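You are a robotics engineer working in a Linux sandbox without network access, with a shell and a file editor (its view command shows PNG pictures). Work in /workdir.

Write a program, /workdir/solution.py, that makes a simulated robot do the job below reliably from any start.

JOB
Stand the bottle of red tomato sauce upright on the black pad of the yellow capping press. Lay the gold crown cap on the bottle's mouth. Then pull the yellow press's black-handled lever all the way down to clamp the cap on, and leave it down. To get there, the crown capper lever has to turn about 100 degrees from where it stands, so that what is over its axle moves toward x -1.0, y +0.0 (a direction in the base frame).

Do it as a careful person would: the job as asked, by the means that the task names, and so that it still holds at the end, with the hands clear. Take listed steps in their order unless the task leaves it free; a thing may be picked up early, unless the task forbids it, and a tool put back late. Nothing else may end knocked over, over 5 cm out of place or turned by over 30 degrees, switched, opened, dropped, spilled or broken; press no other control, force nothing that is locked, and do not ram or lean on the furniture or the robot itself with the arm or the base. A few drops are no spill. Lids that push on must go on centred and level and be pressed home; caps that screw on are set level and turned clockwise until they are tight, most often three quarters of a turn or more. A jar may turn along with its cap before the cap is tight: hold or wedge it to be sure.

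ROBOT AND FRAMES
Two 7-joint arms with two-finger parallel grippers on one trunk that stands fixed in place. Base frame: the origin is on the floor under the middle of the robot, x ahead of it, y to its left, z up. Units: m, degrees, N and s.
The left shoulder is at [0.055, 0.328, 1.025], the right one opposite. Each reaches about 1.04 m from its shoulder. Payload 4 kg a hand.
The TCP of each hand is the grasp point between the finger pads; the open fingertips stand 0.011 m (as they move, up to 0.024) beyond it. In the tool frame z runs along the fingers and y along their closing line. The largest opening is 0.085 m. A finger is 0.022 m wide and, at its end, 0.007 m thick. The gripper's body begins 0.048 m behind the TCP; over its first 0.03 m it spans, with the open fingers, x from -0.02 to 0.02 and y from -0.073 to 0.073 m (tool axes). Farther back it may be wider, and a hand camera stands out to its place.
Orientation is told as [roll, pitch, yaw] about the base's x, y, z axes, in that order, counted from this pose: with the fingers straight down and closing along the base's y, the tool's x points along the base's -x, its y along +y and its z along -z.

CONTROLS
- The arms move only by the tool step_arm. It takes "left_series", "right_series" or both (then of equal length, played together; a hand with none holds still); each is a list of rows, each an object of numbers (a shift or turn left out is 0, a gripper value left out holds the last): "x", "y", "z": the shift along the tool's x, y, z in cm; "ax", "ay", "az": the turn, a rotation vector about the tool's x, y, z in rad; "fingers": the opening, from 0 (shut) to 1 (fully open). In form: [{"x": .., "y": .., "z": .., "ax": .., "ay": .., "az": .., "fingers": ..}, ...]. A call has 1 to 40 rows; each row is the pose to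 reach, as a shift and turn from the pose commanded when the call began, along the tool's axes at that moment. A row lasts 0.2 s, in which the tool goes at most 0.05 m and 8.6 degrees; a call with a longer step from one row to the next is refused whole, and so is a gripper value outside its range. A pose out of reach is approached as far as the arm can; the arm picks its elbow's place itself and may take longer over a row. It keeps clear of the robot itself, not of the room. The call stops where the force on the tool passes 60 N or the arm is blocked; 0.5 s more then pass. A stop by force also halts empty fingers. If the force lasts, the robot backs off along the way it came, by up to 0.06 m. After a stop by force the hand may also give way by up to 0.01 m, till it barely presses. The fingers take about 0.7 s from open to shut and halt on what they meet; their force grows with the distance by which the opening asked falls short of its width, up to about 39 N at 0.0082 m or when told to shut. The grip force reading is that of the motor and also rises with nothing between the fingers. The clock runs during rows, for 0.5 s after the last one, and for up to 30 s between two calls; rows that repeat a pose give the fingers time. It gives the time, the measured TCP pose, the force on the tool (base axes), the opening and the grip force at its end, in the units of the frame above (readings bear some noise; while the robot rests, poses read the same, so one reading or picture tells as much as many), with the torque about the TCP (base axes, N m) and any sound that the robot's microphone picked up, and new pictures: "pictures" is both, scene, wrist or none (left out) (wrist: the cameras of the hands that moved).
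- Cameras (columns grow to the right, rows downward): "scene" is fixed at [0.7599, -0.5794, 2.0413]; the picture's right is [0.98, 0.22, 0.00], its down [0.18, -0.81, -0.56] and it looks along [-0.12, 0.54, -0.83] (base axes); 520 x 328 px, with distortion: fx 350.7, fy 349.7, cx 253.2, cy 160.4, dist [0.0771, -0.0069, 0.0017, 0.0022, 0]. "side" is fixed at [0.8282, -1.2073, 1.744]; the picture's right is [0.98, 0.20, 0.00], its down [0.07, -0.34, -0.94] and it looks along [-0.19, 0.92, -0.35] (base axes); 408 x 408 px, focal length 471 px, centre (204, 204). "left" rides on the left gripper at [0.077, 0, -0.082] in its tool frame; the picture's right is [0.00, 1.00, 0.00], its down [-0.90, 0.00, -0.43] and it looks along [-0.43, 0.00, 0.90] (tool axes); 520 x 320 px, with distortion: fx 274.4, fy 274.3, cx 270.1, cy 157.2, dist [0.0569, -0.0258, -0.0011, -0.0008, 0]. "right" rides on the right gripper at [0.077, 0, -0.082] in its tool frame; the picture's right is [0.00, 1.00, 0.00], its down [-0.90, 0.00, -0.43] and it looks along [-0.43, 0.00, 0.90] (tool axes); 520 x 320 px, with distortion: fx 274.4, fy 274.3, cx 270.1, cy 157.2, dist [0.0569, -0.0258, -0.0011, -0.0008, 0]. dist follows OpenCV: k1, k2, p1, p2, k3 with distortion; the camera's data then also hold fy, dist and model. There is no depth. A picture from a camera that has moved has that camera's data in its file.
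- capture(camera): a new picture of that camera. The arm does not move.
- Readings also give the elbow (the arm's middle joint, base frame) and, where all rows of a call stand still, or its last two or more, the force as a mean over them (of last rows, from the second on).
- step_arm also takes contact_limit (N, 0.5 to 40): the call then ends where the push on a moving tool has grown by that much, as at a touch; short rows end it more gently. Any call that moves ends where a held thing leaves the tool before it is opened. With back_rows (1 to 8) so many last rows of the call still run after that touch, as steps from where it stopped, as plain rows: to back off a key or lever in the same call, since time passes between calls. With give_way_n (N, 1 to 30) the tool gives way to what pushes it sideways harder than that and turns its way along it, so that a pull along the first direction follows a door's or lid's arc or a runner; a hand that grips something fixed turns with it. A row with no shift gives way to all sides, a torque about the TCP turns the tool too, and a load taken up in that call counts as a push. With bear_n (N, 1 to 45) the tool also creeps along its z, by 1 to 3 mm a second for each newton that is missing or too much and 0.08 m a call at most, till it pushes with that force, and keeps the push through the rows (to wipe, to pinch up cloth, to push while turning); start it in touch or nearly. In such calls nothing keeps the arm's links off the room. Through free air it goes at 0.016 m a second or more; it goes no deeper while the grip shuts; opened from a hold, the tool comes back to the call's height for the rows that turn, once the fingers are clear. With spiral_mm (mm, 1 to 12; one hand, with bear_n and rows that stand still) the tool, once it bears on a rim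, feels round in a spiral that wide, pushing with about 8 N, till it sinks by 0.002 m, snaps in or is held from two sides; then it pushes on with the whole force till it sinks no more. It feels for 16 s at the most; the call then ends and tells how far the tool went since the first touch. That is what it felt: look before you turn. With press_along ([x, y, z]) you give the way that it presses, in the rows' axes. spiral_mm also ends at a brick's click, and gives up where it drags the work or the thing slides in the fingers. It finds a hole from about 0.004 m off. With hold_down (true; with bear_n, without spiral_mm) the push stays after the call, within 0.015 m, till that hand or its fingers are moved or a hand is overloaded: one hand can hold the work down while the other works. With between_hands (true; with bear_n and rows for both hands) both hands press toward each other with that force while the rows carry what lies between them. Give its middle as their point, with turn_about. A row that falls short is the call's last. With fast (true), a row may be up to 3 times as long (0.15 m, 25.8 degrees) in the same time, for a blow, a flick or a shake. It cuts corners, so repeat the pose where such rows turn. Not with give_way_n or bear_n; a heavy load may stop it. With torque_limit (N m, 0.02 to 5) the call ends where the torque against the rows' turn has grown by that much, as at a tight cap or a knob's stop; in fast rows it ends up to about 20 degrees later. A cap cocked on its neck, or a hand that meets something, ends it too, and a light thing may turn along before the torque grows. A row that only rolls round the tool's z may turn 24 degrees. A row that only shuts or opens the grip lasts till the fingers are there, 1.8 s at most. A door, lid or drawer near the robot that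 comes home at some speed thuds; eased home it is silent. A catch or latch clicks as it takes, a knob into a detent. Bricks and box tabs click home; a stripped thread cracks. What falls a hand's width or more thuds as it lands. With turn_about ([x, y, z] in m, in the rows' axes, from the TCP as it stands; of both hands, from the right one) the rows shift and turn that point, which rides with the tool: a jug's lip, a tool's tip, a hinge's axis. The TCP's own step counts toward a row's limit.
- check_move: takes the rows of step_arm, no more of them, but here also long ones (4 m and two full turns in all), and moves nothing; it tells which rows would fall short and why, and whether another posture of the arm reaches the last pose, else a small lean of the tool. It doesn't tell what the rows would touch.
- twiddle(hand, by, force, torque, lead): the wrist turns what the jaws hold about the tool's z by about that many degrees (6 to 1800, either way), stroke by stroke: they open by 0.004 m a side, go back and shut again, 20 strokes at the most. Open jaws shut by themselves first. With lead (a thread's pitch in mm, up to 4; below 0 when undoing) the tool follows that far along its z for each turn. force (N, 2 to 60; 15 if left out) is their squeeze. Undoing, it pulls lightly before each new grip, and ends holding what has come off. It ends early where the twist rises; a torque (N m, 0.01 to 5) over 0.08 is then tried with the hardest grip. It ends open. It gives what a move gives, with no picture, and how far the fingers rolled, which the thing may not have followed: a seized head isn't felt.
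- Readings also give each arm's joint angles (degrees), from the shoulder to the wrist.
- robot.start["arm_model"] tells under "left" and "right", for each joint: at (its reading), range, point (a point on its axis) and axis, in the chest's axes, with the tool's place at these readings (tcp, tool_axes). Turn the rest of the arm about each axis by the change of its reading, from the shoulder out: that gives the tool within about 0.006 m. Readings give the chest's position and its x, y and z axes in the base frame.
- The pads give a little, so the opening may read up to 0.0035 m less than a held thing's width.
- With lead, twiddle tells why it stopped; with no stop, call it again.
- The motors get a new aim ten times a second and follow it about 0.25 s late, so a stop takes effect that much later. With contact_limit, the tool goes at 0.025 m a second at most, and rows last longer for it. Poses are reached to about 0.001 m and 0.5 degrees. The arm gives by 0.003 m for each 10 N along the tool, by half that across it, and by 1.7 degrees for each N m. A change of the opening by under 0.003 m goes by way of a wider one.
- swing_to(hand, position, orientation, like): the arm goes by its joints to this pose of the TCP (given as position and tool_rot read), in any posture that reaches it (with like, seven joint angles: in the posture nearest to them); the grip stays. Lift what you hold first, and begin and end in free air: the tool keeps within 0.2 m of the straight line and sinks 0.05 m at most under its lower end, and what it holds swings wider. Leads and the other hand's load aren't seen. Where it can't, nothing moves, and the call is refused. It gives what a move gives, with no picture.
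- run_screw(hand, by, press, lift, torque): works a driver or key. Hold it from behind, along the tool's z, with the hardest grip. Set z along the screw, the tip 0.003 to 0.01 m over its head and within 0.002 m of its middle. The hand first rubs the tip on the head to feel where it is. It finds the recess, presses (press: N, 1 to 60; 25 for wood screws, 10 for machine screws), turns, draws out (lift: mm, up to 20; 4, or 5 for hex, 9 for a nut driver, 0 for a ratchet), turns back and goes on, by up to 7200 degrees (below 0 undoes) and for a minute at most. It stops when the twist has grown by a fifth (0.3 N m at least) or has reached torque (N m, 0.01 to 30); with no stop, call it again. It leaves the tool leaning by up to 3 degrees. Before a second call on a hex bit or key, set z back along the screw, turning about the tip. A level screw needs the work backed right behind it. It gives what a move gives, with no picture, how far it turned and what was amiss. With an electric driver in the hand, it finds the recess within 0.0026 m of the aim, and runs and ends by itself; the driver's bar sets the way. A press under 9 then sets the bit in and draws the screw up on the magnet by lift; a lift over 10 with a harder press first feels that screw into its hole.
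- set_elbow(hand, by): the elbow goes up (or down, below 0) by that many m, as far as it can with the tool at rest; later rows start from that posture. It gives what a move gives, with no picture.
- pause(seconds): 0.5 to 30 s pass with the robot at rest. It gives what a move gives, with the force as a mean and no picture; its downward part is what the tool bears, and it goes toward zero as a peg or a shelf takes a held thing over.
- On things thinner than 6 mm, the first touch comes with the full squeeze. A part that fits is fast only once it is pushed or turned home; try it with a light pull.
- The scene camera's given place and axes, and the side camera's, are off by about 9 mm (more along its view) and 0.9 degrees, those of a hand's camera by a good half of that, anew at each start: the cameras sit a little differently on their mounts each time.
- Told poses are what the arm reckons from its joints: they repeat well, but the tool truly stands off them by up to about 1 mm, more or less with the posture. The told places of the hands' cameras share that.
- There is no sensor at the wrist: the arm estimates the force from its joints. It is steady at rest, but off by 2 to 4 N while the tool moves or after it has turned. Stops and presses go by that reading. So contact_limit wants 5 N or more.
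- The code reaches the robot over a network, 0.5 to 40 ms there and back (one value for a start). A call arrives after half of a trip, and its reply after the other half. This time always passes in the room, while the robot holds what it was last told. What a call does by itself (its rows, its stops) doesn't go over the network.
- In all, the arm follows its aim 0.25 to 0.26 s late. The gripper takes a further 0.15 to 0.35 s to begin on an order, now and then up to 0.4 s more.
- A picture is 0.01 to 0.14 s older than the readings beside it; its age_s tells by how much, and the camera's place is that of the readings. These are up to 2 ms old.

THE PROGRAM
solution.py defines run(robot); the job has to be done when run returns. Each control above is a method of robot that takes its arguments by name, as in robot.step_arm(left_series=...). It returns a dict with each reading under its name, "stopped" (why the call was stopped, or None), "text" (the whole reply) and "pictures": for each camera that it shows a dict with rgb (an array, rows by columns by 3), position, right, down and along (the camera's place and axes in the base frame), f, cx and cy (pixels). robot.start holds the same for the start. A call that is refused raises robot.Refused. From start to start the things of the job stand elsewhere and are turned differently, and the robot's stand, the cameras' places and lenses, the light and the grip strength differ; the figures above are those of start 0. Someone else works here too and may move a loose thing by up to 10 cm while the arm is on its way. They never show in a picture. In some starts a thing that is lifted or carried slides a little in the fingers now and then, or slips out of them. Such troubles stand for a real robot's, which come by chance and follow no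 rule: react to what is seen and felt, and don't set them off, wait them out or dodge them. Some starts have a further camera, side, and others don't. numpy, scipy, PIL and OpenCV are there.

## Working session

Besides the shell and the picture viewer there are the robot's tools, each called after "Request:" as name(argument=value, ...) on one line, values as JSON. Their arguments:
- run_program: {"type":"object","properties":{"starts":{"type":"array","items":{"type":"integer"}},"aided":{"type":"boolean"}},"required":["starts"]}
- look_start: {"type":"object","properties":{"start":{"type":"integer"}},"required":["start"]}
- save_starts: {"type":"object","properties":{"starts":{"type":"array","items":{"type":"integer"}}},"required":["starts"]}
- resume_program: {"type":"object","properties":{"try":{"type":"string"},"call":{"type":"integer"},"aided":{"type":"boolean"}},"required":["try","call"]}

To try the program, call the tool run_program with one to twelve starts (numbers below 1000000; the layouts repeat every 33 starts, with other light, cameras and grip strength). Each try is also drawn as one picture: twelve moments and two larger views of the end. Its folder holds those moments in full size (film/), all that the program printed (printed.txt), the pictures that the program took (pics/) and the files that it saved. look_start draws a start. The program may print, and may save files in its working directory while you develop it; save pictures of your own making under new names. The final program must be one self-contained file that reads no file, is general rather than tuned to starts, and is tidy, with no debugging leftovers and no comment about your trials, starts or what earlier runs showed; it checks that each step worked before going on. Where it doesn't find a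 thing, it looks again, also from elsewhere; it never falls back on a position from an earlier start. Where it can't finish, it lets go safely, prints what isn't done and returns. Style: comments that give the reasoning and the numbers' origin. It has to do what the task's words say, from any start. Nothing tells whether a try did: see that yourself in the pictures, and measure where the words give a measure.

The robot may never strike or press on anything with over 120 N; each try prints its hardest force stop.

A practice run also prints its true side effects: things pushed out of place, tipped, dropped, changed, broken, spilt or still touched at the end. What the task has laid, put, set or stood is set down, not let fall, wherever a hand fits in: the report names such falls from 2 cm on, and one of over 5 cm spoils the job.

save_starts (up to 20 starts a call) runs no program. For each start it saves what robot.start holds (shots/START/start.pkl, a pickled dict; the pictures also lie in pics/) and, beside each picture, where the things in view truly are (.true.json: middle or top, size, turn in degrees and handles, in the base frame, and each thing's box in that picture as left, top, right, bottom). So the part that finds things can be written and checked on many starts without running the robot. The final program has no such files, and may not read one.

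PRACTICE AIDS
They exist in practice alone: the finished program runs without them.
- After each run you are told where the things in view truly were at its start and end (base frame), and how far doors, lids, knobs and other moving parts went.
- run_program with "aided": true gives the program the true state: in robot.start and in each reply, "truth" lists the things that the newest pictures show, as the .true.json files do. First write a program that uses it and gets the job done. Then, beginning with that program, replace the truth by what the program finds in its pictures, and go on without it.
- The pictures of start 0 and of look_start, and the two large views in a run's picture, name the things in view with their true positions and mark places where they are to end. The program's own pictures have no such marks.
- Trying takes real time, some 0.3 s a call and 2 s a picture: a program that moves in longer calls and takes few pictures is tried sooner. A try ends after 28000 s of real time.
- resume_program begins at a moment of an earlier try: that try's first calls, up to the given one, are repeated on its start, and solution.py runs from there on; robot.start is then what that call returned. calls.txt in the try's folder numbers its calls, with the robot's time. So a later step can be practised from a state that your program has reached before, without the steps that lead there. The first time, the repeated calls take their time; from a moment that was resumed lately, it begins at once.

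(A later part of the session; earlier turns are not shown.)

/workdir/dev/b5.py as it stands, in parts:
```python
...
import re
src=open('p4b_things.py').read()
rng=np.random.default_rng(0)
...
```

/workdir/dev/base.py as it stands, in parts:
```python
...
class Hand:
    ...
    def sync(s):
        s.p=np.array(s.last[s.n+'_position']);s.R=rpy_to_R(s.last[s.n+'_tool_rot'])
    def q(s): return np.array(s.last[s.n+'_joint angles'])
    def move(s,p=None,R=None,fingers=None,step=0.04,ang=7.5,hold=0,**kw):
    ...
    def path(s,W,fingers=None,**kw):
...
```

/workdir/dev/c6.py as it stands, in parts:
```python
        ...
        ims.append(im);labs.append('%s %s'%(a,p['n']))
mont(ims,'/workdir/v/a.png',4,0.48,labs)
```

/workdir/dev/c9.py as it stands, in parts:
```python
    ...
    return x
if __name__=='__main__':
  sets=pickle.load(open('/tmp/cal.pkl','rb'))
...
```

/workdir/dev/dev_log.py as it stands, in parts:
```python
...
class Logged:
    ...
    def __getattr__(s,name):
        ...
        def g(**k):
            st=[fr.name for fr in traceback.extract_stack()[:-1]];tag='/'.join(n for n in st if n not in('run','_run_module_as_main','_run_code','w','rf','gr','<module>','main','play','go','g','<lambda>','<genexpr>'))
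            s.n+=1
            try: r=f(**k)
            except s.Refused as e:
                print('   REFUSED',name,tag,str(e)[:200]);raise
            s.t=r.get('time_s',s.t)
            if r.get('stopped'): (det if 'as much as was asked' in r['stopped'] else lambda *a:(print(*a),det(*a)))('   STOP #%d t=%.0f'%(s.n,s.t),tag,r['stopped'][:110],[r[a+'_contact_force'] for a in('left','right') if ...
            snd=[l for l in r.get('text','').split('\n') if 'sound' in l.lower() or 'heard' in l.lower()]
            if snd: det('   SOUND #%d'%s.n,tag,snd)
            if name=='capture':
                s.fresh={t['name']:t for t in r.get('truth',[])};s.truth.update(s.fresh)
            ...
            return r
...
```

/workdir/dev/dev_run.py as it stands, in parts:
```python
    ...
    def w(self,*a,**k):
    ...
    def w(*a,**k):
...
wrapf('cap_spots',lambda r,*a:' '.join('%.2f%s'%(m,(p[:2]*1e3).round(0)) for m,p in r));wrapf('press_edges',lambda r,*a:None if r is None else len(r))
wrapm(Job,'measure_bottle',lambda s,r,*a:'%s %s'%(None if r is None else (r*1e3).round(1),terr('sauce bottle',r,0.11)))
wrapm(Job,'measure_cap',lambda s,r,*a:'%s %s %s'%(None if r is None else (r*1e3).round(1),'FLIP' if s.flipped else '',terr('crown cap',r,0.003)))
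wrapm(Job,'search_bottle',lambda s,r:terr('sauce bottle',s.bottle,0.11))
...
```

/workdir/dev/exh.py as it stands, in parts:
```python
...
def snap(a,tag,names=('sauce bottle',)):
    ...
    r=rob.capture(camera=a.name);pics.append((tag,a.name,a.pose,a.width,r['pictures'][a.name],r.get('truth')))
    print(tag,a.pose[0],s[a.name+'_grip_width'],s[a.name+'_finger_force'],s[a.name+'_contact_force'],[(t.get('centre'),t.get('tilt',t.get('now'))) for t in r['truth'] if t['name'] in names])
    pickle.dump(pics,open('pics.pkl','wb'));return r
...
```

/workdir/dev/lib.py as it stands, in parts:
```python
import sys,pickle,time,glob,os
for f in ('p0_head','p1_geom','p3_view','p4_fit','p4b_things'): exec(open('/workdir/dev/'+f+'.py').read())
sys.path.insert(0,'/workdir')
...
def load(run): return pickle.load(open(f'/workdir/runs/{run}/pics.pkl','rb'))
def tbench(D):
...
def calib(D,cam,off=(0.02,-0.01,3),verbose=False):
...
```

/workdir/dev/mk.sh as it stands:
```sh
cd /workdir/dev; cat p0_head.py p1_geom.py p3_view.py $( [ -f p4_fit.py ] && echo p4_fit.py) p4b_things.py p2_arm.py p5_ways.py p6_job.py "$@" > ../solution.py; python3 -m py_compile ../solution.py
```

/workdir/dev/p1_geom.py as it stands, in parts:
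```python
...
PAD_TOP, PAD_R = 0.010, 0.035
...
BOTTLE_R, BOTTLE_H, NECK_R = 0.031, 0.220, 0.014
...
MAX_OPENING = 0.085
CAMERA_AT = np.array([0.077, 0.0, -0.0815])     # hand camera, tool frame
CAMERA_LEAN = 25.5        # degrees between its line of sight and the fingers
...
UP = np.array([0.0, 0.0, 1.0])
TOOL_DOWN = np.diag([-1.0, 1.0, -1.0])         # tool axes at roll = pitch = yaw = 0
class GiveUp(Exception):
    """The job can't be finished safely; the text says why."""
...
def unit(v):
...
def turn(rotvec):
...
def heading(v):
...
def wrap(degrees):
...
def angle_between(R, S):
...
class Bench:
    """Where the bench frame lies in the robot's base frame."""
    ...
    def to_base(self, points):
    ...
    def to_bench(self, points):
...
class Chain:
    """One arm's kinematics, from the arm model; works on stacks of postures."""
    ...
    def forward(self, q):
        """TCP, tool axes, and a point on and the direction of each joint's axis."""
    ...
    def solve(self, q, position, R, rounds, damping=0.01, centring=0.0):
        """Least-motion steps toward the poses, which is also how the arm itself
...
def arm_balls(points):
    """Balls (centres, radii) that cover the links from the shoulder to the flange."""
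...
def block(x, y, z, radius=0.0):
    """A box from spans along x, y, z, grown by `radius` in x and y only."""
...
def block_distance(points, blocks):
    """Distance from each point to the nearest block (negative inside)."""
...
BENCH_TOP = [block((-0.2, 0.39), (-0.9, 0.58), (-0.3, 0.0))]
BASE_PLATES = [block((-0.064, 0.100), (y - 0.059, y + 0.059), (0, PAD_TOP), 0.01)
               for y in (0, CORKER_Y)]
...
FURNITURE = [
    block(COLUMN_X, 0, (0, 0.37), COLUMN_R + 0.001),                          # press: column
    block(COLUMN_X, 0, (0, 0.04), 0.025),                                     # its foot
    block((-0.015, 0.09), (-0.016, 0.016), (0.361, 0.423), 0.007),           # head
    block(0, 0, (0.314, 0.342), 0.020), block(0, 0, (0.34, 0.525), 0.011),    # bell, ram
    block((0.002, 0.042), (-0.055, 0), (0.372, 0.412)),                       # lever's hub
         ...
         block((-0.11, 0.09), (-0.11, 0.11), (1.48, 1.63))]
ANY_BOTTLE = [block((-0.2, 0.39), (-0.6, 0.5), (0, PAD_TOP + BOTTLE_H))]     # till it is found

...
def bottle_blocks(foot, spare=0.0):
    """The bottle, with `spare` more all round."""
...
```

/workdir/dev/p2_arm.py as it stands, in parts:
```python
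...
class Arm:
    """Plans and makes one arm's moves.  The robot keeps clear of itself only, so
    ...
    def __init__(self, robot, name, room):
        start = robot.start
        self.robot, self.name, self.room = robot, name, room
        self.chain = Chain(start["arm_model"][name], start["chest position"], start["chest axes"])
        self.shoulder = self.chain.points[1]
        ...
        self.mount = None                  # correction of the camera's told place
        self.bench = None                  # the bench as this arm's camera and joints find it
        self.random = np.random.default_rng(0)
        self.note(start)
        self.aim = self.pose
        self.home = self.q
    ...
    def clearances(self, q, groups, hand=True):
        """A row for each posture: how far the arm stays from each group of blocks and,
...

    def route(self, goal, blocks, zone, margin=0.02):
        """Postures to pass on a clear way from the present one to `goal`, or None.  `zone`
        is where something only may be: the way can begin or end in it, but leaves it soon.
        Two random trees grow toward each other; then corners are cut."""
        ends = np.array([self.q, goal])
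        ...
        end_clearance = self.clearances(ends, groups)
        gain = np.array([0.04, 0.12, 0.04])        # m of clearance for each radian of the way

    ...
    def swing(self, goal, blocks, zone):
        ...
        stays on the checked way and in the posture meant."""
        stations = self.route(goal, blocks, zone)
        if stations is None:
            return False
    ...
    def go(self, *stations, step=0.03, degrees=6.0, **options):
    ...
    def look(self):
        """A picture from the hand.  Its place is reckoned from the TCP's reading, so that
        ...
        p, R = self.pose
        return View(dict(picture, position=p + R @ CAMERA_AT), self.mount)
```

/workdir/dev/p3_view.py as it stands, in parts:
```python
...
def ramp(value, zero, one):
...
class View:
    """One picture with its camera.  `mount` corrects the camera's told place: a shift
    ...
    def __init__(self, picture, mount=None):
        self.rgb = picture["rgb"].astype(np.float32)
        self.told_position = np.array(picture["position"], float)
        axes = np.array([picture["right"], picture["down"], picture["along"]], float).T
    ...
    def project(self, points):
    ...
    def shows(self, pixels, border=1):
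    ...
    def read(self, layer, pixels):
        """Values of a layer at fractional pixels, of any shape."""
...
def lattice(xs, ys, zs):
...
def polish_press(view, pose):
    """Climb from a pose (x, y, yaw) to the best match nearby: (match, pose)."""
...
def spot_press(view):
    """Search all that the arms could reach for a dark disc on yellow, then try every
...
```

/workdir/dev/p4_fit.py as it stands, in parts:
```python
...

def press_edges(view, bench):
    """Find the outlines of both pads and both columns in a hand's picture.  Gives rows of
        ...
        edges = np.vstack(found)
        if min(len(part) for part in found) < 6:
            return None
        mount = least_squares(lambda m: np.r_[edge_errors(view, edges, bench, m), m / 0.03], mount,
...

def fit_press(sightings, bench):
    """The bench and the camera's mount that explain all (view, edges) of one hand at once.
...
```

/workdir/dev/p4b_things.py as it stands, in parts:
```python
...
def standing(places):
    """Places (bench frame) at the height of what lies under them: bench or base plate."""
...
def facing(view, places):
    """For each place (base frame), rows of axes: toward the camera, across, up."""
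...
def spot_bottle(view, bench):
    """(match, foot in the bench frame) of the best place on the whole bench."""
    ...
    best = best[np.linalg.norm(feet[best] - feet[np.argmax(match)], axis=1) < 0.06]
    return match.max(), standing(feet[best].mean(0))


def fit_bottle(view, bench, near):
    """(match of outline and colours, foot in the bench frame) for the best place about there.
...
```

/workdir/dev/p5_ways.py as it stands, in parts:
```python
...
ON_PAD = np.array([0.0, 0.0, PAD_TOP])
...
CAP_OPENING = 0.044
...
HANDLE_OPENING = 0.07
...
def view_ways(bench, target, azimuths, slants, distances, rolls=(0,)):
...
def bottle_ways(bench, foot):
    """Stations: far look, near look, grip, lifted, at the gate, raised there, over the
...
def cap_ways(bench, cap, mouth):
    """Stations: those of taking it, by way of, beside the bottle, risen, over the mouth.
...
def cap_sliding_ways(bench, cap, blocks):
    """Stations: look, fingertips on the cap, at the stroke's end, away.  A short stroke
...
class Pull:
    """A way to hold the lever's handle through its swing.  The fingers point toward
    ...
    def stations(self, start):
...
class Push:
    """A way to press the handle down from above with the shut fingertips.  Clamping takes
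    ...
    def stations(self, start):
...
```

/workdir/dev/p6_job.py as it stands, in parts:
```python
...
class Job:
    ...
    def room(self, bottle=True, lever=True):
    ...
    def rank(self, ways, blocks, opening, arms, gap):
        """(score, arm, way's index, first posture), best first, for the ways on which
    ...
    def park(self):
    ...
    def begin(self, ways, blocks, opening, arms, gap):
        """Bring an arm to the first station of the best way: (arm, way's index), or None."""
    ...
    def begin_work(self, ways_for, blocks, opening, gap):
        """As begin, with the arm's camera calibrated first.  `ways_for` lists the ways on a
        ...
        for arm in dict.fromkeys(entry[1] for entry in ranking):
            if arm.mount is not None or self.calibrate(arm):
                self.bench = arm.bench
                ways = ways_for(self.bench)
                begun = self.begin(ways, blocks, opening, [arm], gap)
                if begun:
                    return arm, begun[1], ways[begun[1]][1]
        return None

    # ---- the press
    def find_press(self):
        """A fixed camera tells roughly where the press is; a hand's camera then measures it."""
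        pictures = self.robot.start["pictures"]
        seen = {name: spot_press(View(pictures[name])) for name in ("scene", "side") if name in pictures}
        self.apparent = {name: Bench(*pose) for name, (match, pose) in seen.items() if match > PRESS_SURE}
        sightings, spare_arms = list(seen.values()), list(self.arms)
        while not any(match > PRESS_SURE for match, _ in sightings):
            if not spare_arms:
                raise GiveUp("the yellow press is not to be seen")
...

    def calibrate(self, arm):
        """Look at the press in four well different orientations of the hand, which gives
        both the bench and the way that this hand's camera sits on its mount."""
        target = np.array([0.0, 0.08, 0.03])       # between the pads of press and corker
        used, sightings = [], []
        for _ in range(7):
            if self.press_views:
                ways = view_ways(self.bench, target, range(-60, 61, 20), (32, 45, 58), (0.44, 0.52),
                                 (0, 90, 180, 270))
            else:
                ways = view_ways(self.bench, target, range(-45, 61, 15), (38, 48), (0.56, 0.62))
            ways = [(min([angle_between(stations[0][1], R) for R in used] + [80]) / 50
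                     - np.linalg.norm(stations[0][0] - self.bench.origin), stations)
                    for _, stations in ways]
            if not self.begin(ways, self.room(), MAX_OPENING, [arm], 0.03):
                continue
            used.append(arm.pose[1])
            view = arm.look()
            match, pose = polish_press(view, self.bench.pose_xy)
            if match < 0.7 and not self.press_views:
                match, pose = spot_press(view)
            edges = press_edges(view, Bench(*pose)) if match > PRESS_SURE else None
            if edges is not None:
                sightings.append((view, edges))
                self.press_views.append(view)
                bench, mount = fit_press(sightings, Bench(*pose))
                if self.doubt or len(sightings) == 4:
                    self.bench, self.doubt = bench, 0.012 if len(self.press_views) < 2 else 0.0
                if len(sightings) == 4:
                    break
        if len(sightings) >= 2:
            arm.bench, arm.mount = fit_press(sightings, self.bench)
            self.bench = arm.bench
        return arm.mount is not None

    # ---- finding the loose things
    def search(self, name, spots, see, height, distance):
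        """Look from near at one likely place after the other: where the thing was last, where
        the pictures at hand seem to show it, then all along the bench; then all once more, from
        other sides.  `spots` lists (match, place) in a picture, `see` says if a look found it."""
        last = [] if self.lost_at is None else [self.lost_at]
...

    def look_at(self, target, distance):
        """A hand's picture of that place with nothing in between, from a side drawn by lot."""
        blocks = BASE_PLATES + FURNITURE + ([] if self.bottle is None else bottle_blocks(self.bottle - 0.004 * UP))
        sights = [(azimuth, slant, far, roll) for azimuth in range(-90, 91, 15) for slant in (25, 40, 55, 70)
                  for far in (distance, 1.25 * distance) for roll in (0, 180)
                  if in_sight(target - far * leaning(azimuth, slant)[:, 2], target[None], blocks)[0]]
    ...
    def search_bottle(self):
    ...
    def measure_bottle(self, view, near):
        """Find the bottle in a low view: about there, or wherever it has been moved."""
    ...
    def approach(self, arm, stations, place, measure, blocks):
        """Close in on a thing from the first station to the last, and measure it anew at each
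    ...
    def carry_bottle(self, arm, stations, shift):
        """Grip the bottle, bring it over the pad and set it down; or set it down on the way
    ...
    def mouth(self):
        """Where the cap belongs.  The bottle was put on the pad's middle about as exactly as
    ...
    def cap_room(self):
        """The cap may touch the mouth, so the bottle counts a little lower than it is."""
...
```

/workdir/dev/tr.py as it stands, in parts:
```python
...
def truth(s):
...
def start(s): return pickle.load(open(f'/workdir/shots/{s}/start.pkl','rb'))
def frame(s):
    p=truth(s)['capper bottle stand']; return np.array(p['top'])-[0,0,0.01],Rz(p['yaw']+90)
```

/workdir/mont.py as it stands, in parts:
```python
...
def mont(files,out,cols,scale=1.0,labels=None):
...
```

```bash
cd /workdir/dev; python3 - <<'EOF'
def sub(f,a,b):
    s=open(f).read();assert s.count(a)==1,(f,a,s.count(a));open(f,'w').write(s.replace(a,b))
sub('p2_arm.py','''        return View(dict(picture, position=p + R @ CAMERA_AT), self.mount)
''','''        ahead = turn([0.0, -np.radians(CAMERA_LEAN), 0.0])
        return View(dict(picture, position=p + R @ CAMERA_AT, right=R[:, 1], down=-R @ ahead[:, 0],
                         along=R @ ahead[:, 2]), self.mount)
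''')
sub('p2_arm.py','''        self.bench = None                  # the bench as this arm's camera and joints find it
''','''        self.bench = None                  # the bench as this arm's camera and joints find it
        self.sightings = []                # the pictures of the press that both come from
        self.exact = False                 # whether some of them are from near
''')
f='p6_job.py'
s=open(f).read();a=s.index('    def calibrate(self, arm):');b=s.index('    # ---- finding the loose things')
s=s[:a]+'''    def calibrate(self, arm):
        """Look at the press in four well different orientations of the hand, which gives
        both the bench and the way that this hand's camera sits on its mount.  The arm's own
        error of some 0.3 degrees counts with the distance, so the hand looks once more from
        near when the bottle is found and it may go low."""
        near = self.bottle is not None and self.done < 2
        if arm.exact or (arm.bench and not near):
            return True
        target = np.array([0.0, 0.08, 0.03])       # between the pads of press and corker
        blocks = self.room() + (bottle_blocks(self.bottle, 0.07) if near and not self.done else [])
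        used, wanted = [], len(arm.sightings) + 4
        for _ in range(7):
            if self.press_views:
                ways = view_ways(self.bench, target, range(-60, 61, 20), (32, 45, 58),
                                 (0.25, 0.31, 0.38, 0.46) if near else (0.44, 0.52), (0, 90, 180, 270))
            else:
                ways = view_ways(self.bench, target, range(-45, 61, 15), (38, 48), (0.56, 0.62))
            ways = [(min([angle_between(R, S) for S in used] + [80]) / 50
                     - 3 * np.linalg.norm(p - self.bench.origin), [(p, R)]) for _, [(p, R)] in ways]
            if not self.begin(ways, blocks, MAX_OPENING, [arm], 0.03):
                break
            used.append(arm.pose[1])
            view = arm.look()
            match, pose = polish_press(view, self.bench.pose_xy)
            if match < 0.7 and not self.press_views:
                match, pose = spot_press(view)
            edges = press_edges(view, Bench(*pose))
            if edges is None:
                continue
            arm.sightings.append((view, edges))
            self.press_views.append(view)
            if self.doubt:
                self.bench = fit_press(arm.sightings, Bench(*pose))[0]
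                self.doubt, blocks = 0.012 if len(self.press_views) < 2 else 0.0, None
                blocks = self.room()
            if len(arm.sightings) == wanted:
                break
        if len(arm.sightings) < 2:
            return False
        arm.bench, arm.mount = fit_press(arm.sightings, self.bench)
        self.bench, arm.exact = arm.bench, near
        return True

'''+s[b:]
s=s.replace('''                self.doubt, blocks = 0.012 if len(self.press_views) < 2 else 0.0, None
''','''                self.doubt = 0.012 if len(self.press_views) < 2 else 0.0
''')
open(f,'w').write(s)
sub(f,"            if arm.mount is not None or self.calibrate(arm):\n","            if self.calibrate(arm):\n")
sub('p4_fit.py',"        if min(len(part) for part in found) < 6:\n","        if sum(len(part) >= 6 for part in found) < 3:\n")
EOF
cat tr.py; cat > h1.py <<'EOF'
# kinematics-only harness: runs the planning of all steps with made-up perception
import sys,time
for f in ('p0_head','p1_geom','p3_view','p4_fit','p4b_things','p2_arm','p5_ways','p6_job'): exec(open('/workdir/dev/'+f+'.py').read())
import tr
np.set_printoptions(precision=3,suppress=True,linewidth=170)
class Fake:
    class Refused(Exception): pass
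    def __init__(s,st):
        s.start=tr.start(st);S=s.start;s.ch={n:Chain(S['arm_model'][n],S['chest position'],S['chest axes']) for n in('left','right')}
        s.q={n:np.radians(S[n+'_joint angles']) for n in s.ch};s.w={n:0.085 for n in s.ch};s.calls=0;s.hook=None
    def reply(s,stopped=None):
        r={'stopped':stopped};s.calls+=1
        for n in s.ch:
            p,R,_,_=s.ch[n].forward(s.q[n][None])
            with warnings.catch_warnings():
                warnings.simplefilter('ignore');e=Rotation.from_matrix(R[0]@TOOL_DOWN).as_euler('xyz',degrees=True)
            r.update({n+'_position':p[0],n+'_tool_rot':e,n+'_joint angles':np.degrees(s.q[n]),n+'_grip_width':s.w[n],n+'_contact_force':np.zeros(3)})
        return r
    def swing_to(s,hand,position,orientation,like): s.q[hand]=np.radians(like);return s.reply()
    def pause(s,seconds): return s.reply()
    def step_arm(s,**k):
        n='left' if 'left_series' in k else 'right';c=s.ch[n];p,R,_,_=c.forward(s.q[n][None]);p,R=p[0],R[0]
        for r in k[n+'_series']:
            P=p+R@np.array([r['x'],r['y'],r['z']])/100;Q=R@turn([r['ax'],r['ay'],r['az']])
            s.q[n]=c.solve(s.q[n][None],P[None],Q[None],5,damping=0.003)[0][0]
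            if 'fingers' in r: s.w[n]=r['fingers']*0.085
        return s.reply()
def mk(st,err=(0,0,0)):
    r=Fake(st);J=Job(r);T=tr.truth(st);p=T['capper bottle stand'];TB=Bench(p['top'][0],p['top'][1],p['yaw']+90)
    b=TB.to_bench(T['sauce bottle']['centre'])*(1,1,0);c=TB.to_bench(T['crown cap']['centre'])*(1,1,0)
    J.bench=Bench(*(TB.pose_xy+err));g=globals()
    Arm.look=lambda s:'view';g['polish_press']=lambda v,p:(1,p);g['press_edges']=lambda v,b:1;g['fit_press']=lambda S,b:(TB,np.zeros(6))
    return J,b,c,TB
def desc(J,begun,j=(2,-2)):
    if not begun: return ' ---- NONE ----'
    st=begun[2];return ' %s %4.0f %4.0f'%(begun[0].name[0],*[wrap(heading(st[k][1][:,2])-J.bench.pose_xy[2]) for k in j])
def caldesc(J):
    return ' '.join('%s%d'%(a.name[0],len(a.sightings)) for a in J.arms)
if __name__=='__main__':
  rng=np.random.default_rng(0)
  for st in map(int,sys.argv[1:]):
    t=time.time();J,b,c,TB=mk(st,rng.normal(size=3)*(0.02,0.02,1.5) if st!=16 else (0.025,0.042,0));o='%2d'%st
    arms=sorted(J.arms,key=lambda arm:np.linalg.norm(arm.shoulder-J.bench.origin))
    D=[];Arm.look=lambda s:D.append('%s%.0f'%(s.name[0],100*np.linalg.norm(s.pose[0]+s.pose[1]@CAMERA_AT-TB.to_base([0,0.08,0.03])))) or 'v'
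    if not any(J.calibrate(a) for a in arms): print(o,'NO CAL');continue
    o+=' look' if J.look_at(b+0.08*UP,0.45) else ' NOLOOK';D[-1]='L'
    J.bottle=b
    g=J.begin_work(lambda bench:bottle_ways(bench,b),J.room(bottle=False),MAX_OPENING,0.004);o+=' B'+desc(J,g)
    if g: g[0].go(*g[2][1:])
    J.bottle=ON_PAD;J.done=1
    o+=' look' if J.look_at(c+0.006*UP,0.24) else ' NOLOOK';D[-1]='L'
    g=J.begin_work(lambda bench:cap_ways(bench,c,J.mouth()),J.cap_room(),CAP_OPENING,0.002);o+=' C'+desc(J,g)
    if g: g[0].go(*g[2][1:],g[2][-2])
    else:
        g=J.begin_work(lambda bench:cap_sliding_ways(bench,c,J.room()),J.room(),0.0,0.001);o+=' S'+desc(J,g)
        if g: g[0].go(*g[2][1:])
    J.done=2
    ch=[(az,tl,sd) for az in (0,-60,-40,40,60,80) for tl in ((80,64),(90,78),(100,80),(90,90),(110,94)) for sd in (1,-1)]
    g=J.begin_work(lambda bench:[(0.3*(x[0]==0),Pull(bench,*x).stations(0)) for x in ch],J.room(lever=False),HANDLE_OPENING,0.004);o+=' P'+desc(J,g)
    if g: g[0].go(*g[2][1:])
    J.lever=85
    ch=[(az,tl,r) for az in (0,-20,20,-40,40) for tl in (25,40,55) for r in (0,180)]
    g=J.begin_work(lambda bench:[(-abs(x[0])/150,Push(bench,*x).stations(85)) for x in ch],J.room(lever=False),0.0,0.004);o+=' D'+desc(J,g)
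    if g: g[0].go(Push(J.bench,*ch[g[1]]).pose(89))
    J.lever=103.3
    o+=' park' if J.park() else ' NOPARK'
    print(o,' '.join(D),'calls',J.robot.calls,'%.0fs'%(time.time()-t),flush=True)
EOF
timeout 500 python3 h1.py 0 12 13 10 16
```

```text
import json,glob,pickle,numpy as np
from base import *
def truth(s):
    T={}
    for f in glob.glob(f'/workdir/shots/{s}/pics/*.true.json'):
        for x in json.load(open(f))['things']: T.setdefault(x['name'],x)
    return T
def start(s): return pickle.load(open(f'/workdir/shots/{s}/start.pkl','rb'))
def frame(s):
    p=truth(s)['capper bottle stand']; return np.array(p['top'])-[0,0,0.01],Rz(p['yaw']+90)
 0 look B r   30   30 look C r   30   30 P r    0    0 D r    0    0 park r56 r44 r44 r44 L r25 r25 r25 r25 L calls 63 7s
12 look B r    0   15 look C r   50   45 P r   60   60 D l   20   20 park r56 r44 r44 r52 L r25 r25 r25 r31 L l44 l44 l44 l44 calls 76 6s
13 look B r   30   30 look C l   20   15 P r   60   60 D l   20   20 park r54 r44 r44 r52 L r46 r46 r46 r46 L l25 l31 l25 l25 calls 94 6s
10 look B l  -45  -30 look C l  -50  -45 P l    0    0 D l    0    0 park l57 l44 l44 l44 L l25 l25 l25 l25 L calls 56 6s
16 NO CAL
```

```bash
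cd /workdir/dev; cat > h2.py <<'EOF'
from h1 import *
for err in((0,0,0),(0.025,0.042,0)):
    J,b,c,TB=mk(16,err)
    a=J.arms[1];print('shoulder',J.bench.to_bench(a.shoulder),'tcp',J.bench.to_bench(a.pose[0]))
    print(a.clearances(a.q[None],[BENCH_TOP,J.room(bottle=False),ANY_BOTTLE]))
    cen,r=arm_balls(a.chain.forward(a.q[None])[2]);print(block_distance(J.bench.to_bench(cen),ANY_BOTTLE)-r)
    target=np.array([0,0.08,0.03]);ways=view_ways(J.bench,target,range(-45,61,15),(38,48),(0.56,0.62))
    R=J.rank(ways,J.room(),0.085,[a],0.03);print(len(R))
    for sc,_,i,q in R[:3]: print(sc,np.degrees(q),a.clearances(q[None],[BENCH_TOP,J.room(bottle=False),ANY_BOTTLE]))
EOF
python3 h2.py; cd /workdir; for r in runs/01[456]_*; do python3 - $r <<'EOF'
import sys,pickle,numpy as np
D=pickle.load(open(sys.argv[1]+'/pics.pkl','rb'));T={t['name']:t for t in D['start']['truth']}
for n,stop in(('sauce bottle','carry_bottle'),('crown cap','put_cap_on')):
    c0=T.get(n,{}).get('centre')
    for p in D['pics']:
        if stop in p['tag']: break
        t=p['truth'].get(n)
        if t:
            if c0 is not None and np.linalg.norm(np.subtract(t['centre'],c0))>0.003: print(sys.argv[1],n,p['n'],p['tag'][-40:],c0,t['centre'])
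            c0=t['centre']
EOF
done
```

```text
shoulder [-0.306 -0.555  0.165] tcp [ 0.019 -0.447  0.269]
[[0.208 0.083 0.028 0.175]]
[[0.041 0.078 0.15  0.222 0.292 0.293 0.302 0.306 0.3   0.289 0.246 0.213 0.173]]
54
0.8618282808048183 [-127.678  -29.     -57.153   82.671  -38.344   92.802 -148.882] [[0.218 0.136 0.083 0.057]]
0.8609946695450985 [-128.424  -29.6    -56.744   82.678  -39.135   93.415 -148.141] [[0.218 0.136 0.084 0.061]]
0.8586900356511852 [-130.295  -31.111  -55.674   82.695  -41.109   95.012 -146.297] [[0.217 0.136 0.084 0.072]]
shoulder [-0.264 -0.58   0.165] tcp [ 0.061 -0.472  0.269]
[[0.195 0.083 0.001 0.175]]
[[0.001 0.054 0.137 0.213 0.286 0.293 0.302 0.306 0.3   0.289 0.246 0.213 0.173]]
20
0.7381733925430811 [-129.386  -36.468  -54.053   81.058  -45.691   98.933 -149.645] [[0.196 0.136 0.048 0.094]]
0.7334069979576372 [-128.742  -35.9    -54.582   81.049  -44.95    98.262 -150.297] [[0.197 0.136 0.047 0.089]]
0.7268749009478368 [-127.958  -35.204  -55.223   81.038  -44.04    97.456 -151.101] [[0.197 0.136 0.047 0.084]]
runs/015_start7 crown cap 87 lay_cap/search_cap/search [0.86, 0.076, 0.863] [0.859, 0.121, 0.863]
runs/016_start17 crown cap 75 lay_cap/approach/look [0.553, 0.632, 0.863] [0.559, 0.635, 0.863]
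runs/016_start17 crown cap 80 lay_cap/search_cap/search [0.559, 0.635, 0.863] [0.639, 0.669, 0.863]
```

```bash
cd /workdir; python3 - <<'EOF'
import pickle,numpy as np
D=pickle.load(open('runs/016_start17/pics.pkl','rb'))
for p in D['pics']:
    t=p['truth'].get('crown cap')
    print(p['n'],p['tag'][-45:],t and (t['centre'],t['yaw']),p['pose'] and p['pose'][0].round(3))
EOF
sed -n '/carry_bottle (/,$p' runs/016_start17/detail.txt | cut -c1-170 | head -50
```

```text
3 find_press/calibrate/look ([0.553, 0.632, 0.863], -97.0) [0.387 0.568 1.219]
6 find_press/calibrate/look ([0.553, 0.632, 0.863], -97.0) [0.529 0.548 1.172]
10 find_press/calibrate/look ([0.553, 0.632, 0.863], -97.0) [0.491 0.57  1.154]
14 find_press/calibrate/look ([0.553, 0.632, 0.863], -97.0) [0.407 0.577 1.066]
15 stand_bottle/search_bottle/search ([0.553, 0.632, 0.863], -97.0) None
16 stand_bottle/search_bottle/search ([0.553, 0.632, 0.863], -97.0) None
21 tand_bottle/search_bottle/search/look_at/look ([0.553, 0.632, 0.863], -97.0) [0.576 0.377 1.165]
24 stand_bottle/approach/look ([0.553, 0.632, 0.863], -97.0) [0.623 0.287 0.992]
26 stand_bottle/approach/look ([0.553, 0.632, 0.863], -97.0) [0.664 0.225 0.976]
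64 stand_bottle/carry_bottle/look ([0.553, 0.632, 0.863], -97.0) [0.564 0.592 0.992]
65 lay_cap/search_cap/search ([0.553, 0.632, 0.863], -97.0) None
66 lay_cap/search_cap/search ([0.553, 0.632, 0.863], -97.0) None
70 lay_cap/search_cap/search/look_at/look ([0.553, 0.632, 0.863], -97.0) [0.509 0.673 0.99 ]
73 lay_cap/approach/look ([0.553, 0.632, 0.863], -97.0) [0.522 0.668 0.984]
75 lay_cap/approach/look ([0.559, 0.635, 0.863], -97.0) [0.548 0.637 0.919]
80 lay_cap/search_cap/search ([0.639, 0.669, 0.863], -107.0) None
81 lay_cap/search_cap/search ([0.639, 0.669, 0.863], -107.0) None
84 lay_cap/search_cap/search/look_at/look ([0.639, 0.669, 0.863], -107.0) [0.512 0.674 0.991]
87 lay_cap/approach/look ([0.639, 0.669, 0.863], -107.0) [0.601 0.698 0.985]
89 lay_cap/approach/look ([0.639, 0.669, 0.863], -107.0) [0.631 0.674 0.918]
96 lay_cap/put_cap_on/look ([0.608, 0.636, 1.105], -112.0) [0.602 0.642 1.126]
101 lay_cap/put_cap_on/look ([0.685, 0.559, 1.093], -113.0) [0.651 0.593 1.124]
```

```bash
cd /workdir/dev; cat > c10.py <<'EOF'
from lib import *
for run in sys.argv[1:]:
    D=load(run);TB=Bench(*tbench(D))
    for p in D['pics']:
        t=p['truth'].get('sauce bottle')
        if not t or p['mount'] is None or not('search_bottle' in p['tag'] and 'look_at' in p['tag']): continue
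        v=View(p['pic'],p['mount']);B=Bench(*p['bench']);c=TB.to_bench(np.array(t['centre'])-0.11*UP);F=facing(v,TB.to_base(c))@TB.R
        m,f=spot_bottle(v,B);m2,f2=fit_bottle(v,B,f)
        print(run,p['n'],'slant %.0f d %.2f'%(np.degrees(np.arccos(-v.axes[2,2])),np.linalg.norm(v.position-TB.to_base(c))),'spot %.2f'%m,(F@(f-c))[:2]*1e3,'fit %.2f'%m2,(F@(f2-c))[:2]*1e3)
EOF
python3 c10.py 014_start0 015_start{1..8} 016_start{9,10,11,12,13,14,15,17,18,19,20}
```

```text
014_start0 21 slant 40 d 0.51 spot 0.77 [-5.25 -1.31] fit 0.59 [-1.3   0.51]
015_start1 28 slant 55 d 0.50 spot 0.81 [-11.09  -5.55] fit 0.49 [ 7.5  -3.07]
015_start2 23 slant 40 d 0.51 spot 0.59 [-6.   -0.02] fit 0.50 [-2.33 -2.49]
015_start3 23 slant 55 d 0.61 spot 0.67 [-10.     0.04] fit 0.59 [-1.39 -0.64]
015_start4 27 slant 55 d 0.50 spot 0.98 [-5.06  4.78] fit 0.85 [19.41  1.79]
015_start5 23 slant 40 d 0.51 spot 0.88 [-16.87   0.15] fit 0.61 [-4.04  2.16]
015_start6 25 slant 40 d 0.53 spot 0.98 [-11.53   0.47] fit 0.76 [-1.7   0.25]
015_start7 26 slant 40 d 0.52 spot 0.79 [-11.68   0.63] fit 0.61 [-3.66  2.59]
015_start8 22 slant 55 d 0.48 spot 0.80 [-18.5   -0.31] fit 0.56 [-4.41  2.29]
015_start8 41 slant 55 d 0.50 spot 0.83 [-3.73  2.47] fit 0.72 [14.77  1.52]
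016_start9 28 slant 55 d 0.49 spot 0.80 [-17.26  -2.57] fit 0.60 [-1.04 -2.33]
016_start10 22 slant 40 d 0.50 spot 0.86 [-10.7   -0.82] fit 0.55 [-1.1   1.08]
016_start11 21 slant 55 d 0.49 spot 1.00 [-7.84 -1.69] fit 0.61 [38.76 -1.49]
016_start12 25 slant 55 d 0.51 spot 0.86 [-0.4   1.66] fit 0.59 [ 5.85 -2.24]
016_start13 25 slant 41 d 0.49 spot 0.77 [-11.47  -3.59] fit 0.60 [-1.23 -0.94]
016_start14 26 slant 55 d 0.50 spot 1.00 [-6.27  2.56] fit 0.69 [5.31 0.94]
016_start15 24 slant 40 d 0.51 spot 0.70 [-17.71  -1.06] fit 0.44 [-2.43  1.03]
016_start17 21 slant 55 d 0.50 spot 0.93 [-7.05  4.77] fit 0.72 [17.8  -1.05]
016_start18 24 slant 41 d 0.51 spot 0.98 [-4.57  0.14] fit 0.77 [0.47 0.53]
016_start19 24 slant 40 d 0.50 spot 0.68 [-14.73  -1.81] fit 0.45 [-0.83  1.48]
016_start20 23 slant 55 d 0.49 spot 0.69 [-18.06   0.51] fit 0.45 [-3.32  0.12]
```

```bash
cd /workdir/dev; cat > c11.py <<'EOF'
from lib import *
import lib
V=[]
for run in sys.argv[1:]:
    D=load(run);TB=Bench(*tbench(D))
    for p in D['pics']:
        t=p['truth'].get('sauce bottle')
        if not t or p['mount'] is None or not('search_bottle' in p['tag'] and 'look_at' in p['tag']): continue
        v=View(p['pic'],p['mount']);B=Bench(*p['bench']);c=TB.to_bench(np.array(t['centre'])-0.11*UP);V.append((v,B,c,facing(v,TB.to_base(c))@TB.R))
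for fb,zb,top in((0.04,0.016,0.15),(0.03,0.016,0.15),(0.03,0.024,0.15),(0.025,0.024,0.155),(0.03,0.024,0.16),(0.025,0.03,0.16)):
    def bm(view,feet):
        def share(layer, points, unseen): return view.share(layer, feet[:, None] + points @ axes, unseen)
        axes = facing(view, feet)
        body = np.vstack([lattice(0.0, (-0.018, 0.0, 0.018), (0.025, 0.06, 0.1, 0.13)),lattice(0.02, (-0.01, 0.01), zb), lattice(0.0, (-0.01, 0.01), top)])
        beside = np.vstack([lattice(0.0, (-0.038, 0.038), (0.02, 0.07, 0.13)),lattice(fb, (-0.012, 0.012), 0.0), lattice(0.0, (-0.012, 0.012), 0.2)])
        neck = lattice(0.0, 0.0, (0.19, 0.2, 0.21))
        return ((share(view.sauce, body, 0.3) - share(view.sauce, beside, 0.0))* (0.8 + 0.2 * share(ramp(view.tint, 0.02, 0.08), neck, 0.5)))
    lib.bottle_match=bm
    E=np.array([np.r_[m,(F@(f-c))[:2]*1e3] for v,B,c,F in V for m,f in[lib.spot_bottle(v,B)]])
    print(fb,zb,top,E.mean(0),E.std(0),E.min(0),E.max(0),flush=True)
EOF
python3 c11.py 014_start0 015_start{1..8} 016_start{9,10,11,12,13,14,15,17,18,19,20}
```

```text
0.04 0.016 0.15 [  0.83 -10.27  -0.03] [0.12 5.24 2.41] [  0.59 -18.5   -5.55] [ 1.   -0.4   4.78]
0.03 0.016 0.15 [ 0.82 -8.44 -0.05] [0.12 6.65 2.35] [  0.59 -18.06  -5.92] [1.   5.58 4.78]
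0.03 0.024 0.15 [ 0.82 -4.87 -0.04] [0.12 7.82 2.3 ] [  0.6  -17.35  -5.92] [ 1.   10.16  4.78]
0.025 0.024 0.155 [ 0.82 -2.21  0.13] [0.12 8.54 2.38] [  0.6  -23.72  -6.1 ] [ 1.   10.65  4.39]
0.03 0.024 0.16 [ 0.82 -4.77  0.03] [ 0.11 22.24  2.44] [  0.6  -89.93  -6.27] [ 1.   11.6   3.99]
0.025 0.03 0.16 [ 0.82 -4.7  -0.17] [ 0.11 23.95  2.63] [  0.6  -85.96  -6.84] [ 1.   13.97  3.99]
```

```bash
cd /workdir/dev; python3 - <<'EOF'
def sub(f,a,b):
    s=open(f).read();assert s.count(a)==1,(f,a,s.count(a));open(f,'w').write(s.replace(a,b))
sub('p4b_things.py','''    return match.max(), standing(feet[best].mean(0))
''','''    foot = feet[best].mean(0)
    # The thick glass of the foot hides sauce, so the colours fit best 0.01 m too far off.
    return match.max(), standing(foot + 0.01 * unit((bench.to_bench(view.position) - foot) * (1, 1, 0)))
''')
f='p2_arm.py'
sub(f,'''    def route(self, goal, blocks, zone, margin=0.02):
        """Postures to pass on a clear way from the present one to `goal`, or None.  `zone`
        is where something only may be: the way can begin or end in it, but leaves it soon.
        Two random trees grow toward each other; then corners are cut."""''','''    def route(self, goal, blocks, zone, haste, margin=0.02):
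        """Postures to pass on a clear way from the present one to `goal`, or None.  `zone`
        is where something only may be: the way can begin or end in it, but leaves it by
        `haste` m a radian.  Two random trees grow toward each other; then corners are cut."""''')
sub(f,"gain = np.array([0.04, 0.12, 0.04])        # m of clearance for each radian of the way","gain = np.array([0.04, haste, 0.04])       # m of clearance for each radian of the way")
sub(f,'''        stations = self.route(goal, blocks, zone)
''','''        stations = self.route(goal, blocks, zone, 0.12) or self.route(goal, blocks, zone, 0.02)
''')
sub('p1_geom.py','''ANY_BOTTLE = [block((-0.2, 0.39), (-0.6, 0.5), (0, PAD_TOP + BOTTLE_H))]     # till it is found''','''# All the room that the bottle may take up, body and neck, till it is found.
ANY_BOTTLE = [block((-0.2, 0.39), (-0.6, 0.5), (0, 0.17)),
              block((-0.185, 0.39), (-0.6, 0.5), (0, PAD_TOP + BOTTLE_H))]''')
f='p6_job.py'
sub(f,"bottle_blocks(self.bottle, 0.07) if near","bottle_blocks(self.bottle, 0.03) if near")
sub(f,'''            if not begun:
                raise GiveUp("no arm finds a clear way to the bottle")
            arm, _, stations = begun
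            shift = self.approach(arm, stations[:3], place, self.measure_bottle, blocks)
            if shift is not None:
                self.carry_bottle(arm, stations, shift)
            measured = True
''','''            if begun:
                arm, _, stations = begun
                shift = self.approach(arm, stations[:3], place, self.measure_bottle, blocks)
                if shift is not None:
                    self.carry_bottle(arm, stations, shift)
            else:
                # In a tight place the way may hang on millimetres, which only a low view gives.
                view = not measured and self.look_at(place + 0.08 * UP, 0.27, slants=(76, 88))
                if not view:
                    raise GiveUp("no arm finds a clear way to the bottle")
                self.measure_bottle(view, place)
            measured = True
''')
sub(f,'''    def look_at(self, target, distance):''','''    def look_at(self, target, distance, slants=(25, 40, 55, 70)):''')
sub(f,'''        blocks = BASE_PLATES + FURNITURE + ([] if self.bottle is None else bottle_blocks(self.bottle - 0.004 * UP))
        sights = [(azimuth, slant, far, roll) for azimuth in range(-90, 91, 15) for slant in (25, 40, 55, 70)
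''','''        blocks = BASE_PLATES + FURNITURE + (bottle_blocks(self.bottle - 0.004 * UP) if self.done else [])
        sights = [(azimuth, slant, far, roll) for azimuth in range(-90, 91, 15) for slant in slants
''')
EOF
grep -n "self.done" p6_job.py; timeout 570 python3 h1.py $(seq 0 32)
```

```text
19:        self.done = 0             # how many of the three steps
66:                   for spare in ((0.0,) if self.done else (0.1, 0.0)))
140:        near = self.bottle is not None and self.done < 2
144:        blocks = self.room() + (bottle_blocks(self.bottle, 0.03) if near and not self.done else [])
207:        blocks = BASE_PLATES + FURNITURE + (bottle_blocks(self.bottle - 0.004 * UP) if self.done else [])
518:            self.done = 0
520:            self.done = 1
525:        self.done = 2
528:        self.done = 3
534:            if self.done < 2:
 0 look B r   30   15 look C r   30   30 P r    0    0 D r    0    0 park r56 r44 r44 r44 L r25 r25 r25 r25 L calls 59 7s
 1 look B r   15   15 look C l   10   15 P r   80   80 D l    0    0 park r56 r44 r44 r44 L r25 r25 r31 r38 L l25 l25 l25 l25 calls 98 6s
 2 look B l  -45  -30 look C l  -60  -45 P l    0    0 D l    0    0 park l54 l44 l44 l44 L l25 l25 l25 l25 L calls 51 6s
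 3 look B r    0    0 look C l   20  -30 P r    0    0 D r    0    0 park r58 r44 r44 r44 L r25 r25 r25 r25 L l25 l25 l25 l25 calls 102 7s
 4 look B l  -30  -30 look C l  -30  -30 P l    0    0 D l    0    0 park l59 l44 l44 l44 L l25 l25 l25 l25 L calls 54 6s
 5 look B l  -30  -30 look C l  -10  -30 P l    0    0 D l    0    0 park l57 l44 l44 l44 L l25 l25 l25 l25 L calls 52 6s
 6 look B r  -30    0 look C r    0    0 P r    0    0 D r   20   20 park r56 r44 r44 r44 L r25 r25 r25 r25 L calls 72 6s
 7 look B r  -30   15 look C r   50   45 P r   80   80 D l   20   20 park r54 r44 r44 r52 L r25 r25 r25 r25 L l44 l44 l44 l44 calls 80 5s
 8 look B l  -45  -15 look C l  -30  -30 P l    0    0 D l    0    0 park l55 l44 l44 l44 L l25 l25 l25 l25 L calls 60 6s
 9 look B r   15   15 look C l   20   15 P r   60   60 D l   20   20 park r57 r44 r44 r52 L r25 r25 r25 r25 L l25 l31 l25 l25 calls 97 6s
10 look B l  -45  -30 look C l  -50  -45 P l    0    0 D l    0    0 park l57 l44 l44 l44 L l25 l25 l25 l25 L calls 56 6s
11 look B l  -30  -15 look C l  -30  -30 P l    0    0 D l    0    0 park l55 l44 l44 l44 L l25 l25 l25 l25 L calls 52 7s
12 look B r   15   15 look C r   50   45 P r   80   80 D l   20   20 park r57 r44 r44 r52 L r25 r25 r25 r25 L l44 l44 l44 l44 calls 80 5s
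13 look B r   30   15 look C l   20   15 P r   60   60 D l   20   20 park r54 r44 r44 r52 L r31 r46 r46 r46 L l25 l31 l25 l25 calls 102 6s
14 look B r    0   15 look C l   20   15 P r   80   80 D l   20   20 park r54 r44 r44 r52 L r25 r25 r25 r25 L l25 l25 l25 l38 calls 99 6s
15 look B r   30   30 look C r   30   45 P r   60   60 D l   20   20 park r57 r44 r44 r52 L r25 r25 r25 r31 L l44 l44 l44 l44 calls 85 6s
16 look B r    0    0 look C r   30   30 P r    0    0 D r   40   40 park r56 r44 r44 r44 L r25 r25 r25 r25 L calls 53 8s
17 look B l  -45  -15 look C l  -30  -30 P l    0    0 D l    0    0 park l53 l44 l44 l44 L l25 l25 l25 l25 L calls 59 7s
18 look B r   45   45 look C r   70   15 P r    0    0 D r    0    0 park r57 r44 r44 r44 L r25 r25 r25 r25 L calls 70 7s
19 look B r    0   15 look C r   30   30 P r   40   40 D l    0    0 park r64 r44 r44 r44 L r25 r25 r25 r25 L l44 l44 l44 l44 calls 77 6s
20 look B l  -45  -15 look C l  -30  -30 P l    0    0 D l    0    0 park l56 l44 l44 l44 L l25 l25 l25 l25 L calls 52 7s
21 look B r    0    0 look C l   10   15 P r   80   80 D l    0    0 park r57 r44 r52 r44 L r25 r25 r25 r25 L l25 l25 l25 l25 calls 87 6s
22 look B l  -60  -30 look C ---- NONE ---- S ---- NONE ---- P l    0    0 D l    0    0 park l57 l44 l44 l44 L l25 l25 l25 l25 L calls 74 8s
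23 look B l    0   60 look C l   60   30 P l  -40  -40 D l    0    0 park l54 l44 l44 l44 L l25 l25 l25 l25 L calls 60 8s
24 look B r   45   45 look C r   50   45 P r    0    0 D r    0    0 park r58 r44 r44 r52 L r25 r25 r25 r25 L calls 68 8s
25 look B r  -30   15 look C ---- NONE ---- S l   10   10 P r   60   60 D l   20   20 park r55 r44 r44 r52 L r25 r25 r25 r25 L l25 l31 l25 l25 calls 96 7s
26 look B r    0   15 look C l   10   15 P r   80   80 D l    0    0 park r58 r44 r52 r44 L r25 r25 r25 r25 L l25 l25 l25 l25 calls 80 6s
27 look B r  -30  -15 look C r   30   30 P r   40   40 D r   40   40 park r58 r44 r44 r44 L r25 r25 r25 r25 L calls 57 6s
28 look B r    0   15 look C r   50   30 P r   40   40 D l    0    0 park r57 r44 r44 r52 L r25 r25 r25 r25 L l44 l44 l44 l44 calls 76 6s
29 look B l  -15  -15 look C l  -20  -30 P l    0    0 D l    0    0 park l58 l44 l44 l44 L l25 l25 l25 l25 L calls 59 8s
30 look B r   15   15 look C l   10   15 P r   60   60 D l   20   20 park r54 r44 r44 r52 L r25 r25 r25 r25 L l25 l31 l25 l31 calls 91 5s
31 look B r    0   15 look C ---- NONE ---- S r   40   40 P r   80   80 D l    0    0 park r56 r44 r44 r44 L r25 r25 r25 r25 L l44 l44 l44 l44 calls 99 7s
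32 look B l  -15   15 look C l   40   30 P l    0    0 D l    0    0 park l57 l44 l44 l44 L l25 l25 l25 l25 L calls 61 7s
```

```bash
cd /workdir/dev; cat > r1.py <<'EOF'
from lib import *
# rectified top views of the corner behind the corker, at given heights
def rect(v,B,z,x=(0.0,0.4),y=(-0.12,0.42),s=0.0006):
    xs=np.arange(x[1],x[0],-s);ys=np.arange(y[1],y[0],-s)
    px=v.project(B.to_base(lattice(xs,ys,z))).reshape(len(xs),len(ys),2)
    im=(v.read(v.rgb,px)*v.shows(px)[...,None]).astype(np.uint8)[...,::-1].copy()
    for gx in np.arange(0.05,0.4,0.05):
        i=int((x[1]-gx)/s);im[i,::4]=(255,255,0);cv2.putText(im,'%.2f'%gx,(2,i),0,0.4,(255,255,0))
    for gy in np.arange(-0.1,0.42,0.05):
        j=int((y[1]-gy)/s);im[::4,j]=(255,255,0);cv2.putText(im,'%.2f'%gy,(j,im.shape[0]-3),0,0.4,(255,255,0))
    return im
if __name__=='__main__':
  ims=[];labs=[]
  for a in sys.argv[1:]:
    run,n,z=a.split(':');D=load(run);p=[p for p in D['pics'] if p['n']==int(n)][0]
    B,m=calib(D,p['cam']);ims.append(rect(View(p['pic'],m),B,float(z)));labs.append(a)
  mont(ims,'/workdir/v/a.png',2,1,labs)
EOF
python3 - <<'EOF'
from lib import *
for run in sorted(os.path.basename(d) for d in glob.glob('/workdir/runs/01[0-6]_*')):
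    try: D=load(run)
    except: continue
    TB=Bench(*tbench(D))
    for p in D['pics']:
        if p['cam'] in('left','right'):
            v=View(p['pic']);t=TB.to_base([0.2,0.2,0.02]);e=TB.to_bench(v.position);d=np.linalg.norm(t-v.position)
            if v.shows(v.project(t[None]),30)[0] and d<0.42 and (t-v.position)@v.axes[:,2]>0 and e[2]>0.15: print(run,p['n'],e,'%.2f'%d)
EOF
```

```text
015_start3 67 [-0.05  0.19  0.23] 0.33
015_start6 146 [-0.07  0.13  0.18] 0.32
015_start6 190 [ 0.18 -0.06  0.23] 0.34
```

```bash
cd /workdir/dev; cat > x_survey.py <<'EOF'

def survey(self):
    self.find_press();self.search_bottle()
    for tg,d,sl in(((0.2,0.22,0.02),0.24,(20,30)),((0.2,0.22,0.02),0.24,(45,)),((0.2,0.22,0.02),0.24,(60,)),((0.2,0.1,0.03),0.24,(20,30)),((0.2,0.1,0.03),0.26,(60,70)),((0.2,0.1,0.03),0.26,(80,)),((0.2,-0.05,0.03),0.24,(20,30)),
              ((0.2,0.3,0.05),0.3,(60,70)),((0.07,0.26,0.05),0.25,(50,60)),((0.15,-0.5,0.08),0.28,(15,25)),((0.15,-0.5,0.08),0.28,(80,)),((0.15,-0.5,0.08),0.28,(50,))):
        v=self.look_at(np.array(tg),d,sl);print(tg,v and self.bench.to_bench(v.position).round(2))
_Job.run=survey
EOF
sh mk.sh dev_log.py dev_run.py x_survey.py
```

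```text
(no output)
```

Request:
run_program(starts=[22], aided=true)

```text
start 22: the program ran to its end; ended at 102 s after 62 calls; force stops 0; side effects: none; picture: runs/017_start22/film.png
truly, at the start (base frame, m): sauce bottle middle [0.632, -0.193, 0.97], turned 99.0 degrees; capper bottle stand top [0.736, 0.16, 0.87], turned -90.0 degrees; crown cap middle [0.934, 0.392, 0.863], turned 179.0 degrees; first sauce bottle mouth top [0.632, -0.193, 1.08], turned 99.0 degrees; crown capper lever middle [0.79, 0.116, 1.407], turned to 0.0 degrees (shut 0.0, open 105.0); brass weight middle [0.686, -0.3, 0.891], turned -90.0 degrees; brass weight middle [0.686, -0.37, 0.883], turned -90.0 degrees; brass weight middle [0.686, -0.425, 0.878], turned -90.0 degrees; crown capper ram middle [0.736, 0.16, 1.243], slid to 0.0 (shut 0.0, open 0.088); brass weight middle [0.686, -0.47, 0.874], turned -90.0 degrees; brass weight middle [0.686, -0.51, 0.871], turned -90.0 degrees
truly, at the end (base frame, m): sauce bottle middle [0.632, -0.193, 0.97], turned 99.0 degrees; capper bottle stand top [0.736, 0.16, 0.87], turned -90.0 degrees; crown cap middle [0.934, 0.392, 0.863], turned 179.0 degrees; first sauce bottle mouth top [0.632, -0.193, 1.08], turned 99.0 degrees; crown capper lever middle [0.79, 0.116, 1.407], turned to 0.0 degrees (shut 0.0, open 105.0); brass weight middle [0.686, -0.3, 0.891], turned -90.0 degrees; brass weight middle [0.686, -0.37, 0.883], turned -90.0 degrees; brass weight middle [0.686, -0.425, 0.878], turned -90.0 degrees; crown capper ram middle [0.736, 0.16, 1.243], slid to 0.0 (shut 0.0, open 0.088); brass weight middle [0.686, -0.47, 0.874], turned -90.0 degrees; brass weight middle [0.686, -0.51, 0.871],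 turned -90.0 degrees
truly, parts that move: crown capper lever turns from 0 (shut) to 105 (open) degrees: 0 at the start, 0 to 0 on the way, 0 at the end; crown capper ram slides from 0 (shut) to 88 (open) mm: 0 at the start, 0 to 0 on the way, 0 at the end; bottle corker ram slides from 0 (shut) to 100 (open) mm: 0 at the start, 0 to 0 on the way, 0 at the end; bottling bench cap drawer slides from 0 (shut) to 234 (open) mm: 0 at the start, 0 to 0 on the way, 0 at the end
(0.2, 0.22, 0.02) [0.07 0.15 0.28]
(0.2, 0.22, 0.02) [0.05 0.14 0.19]
(0.2, 0.22, 0.02) [-0.05  0.15  0.17]
(0.2, 0.1, 0.03) None
(0.2, 0.1, 0.03) None
(0.2, 0.1, 0.03) None
(0.2, -0.05, 0.03) None
(0.2, 0.3, 0.05) None
(0.07, 0.26, 0.05) None
(0.15, -0.5, 0.08) None
(0.15, -0.5, 0.08) None
(0.15, -0.5, 0.08) None
calls 62 cpu 6
```

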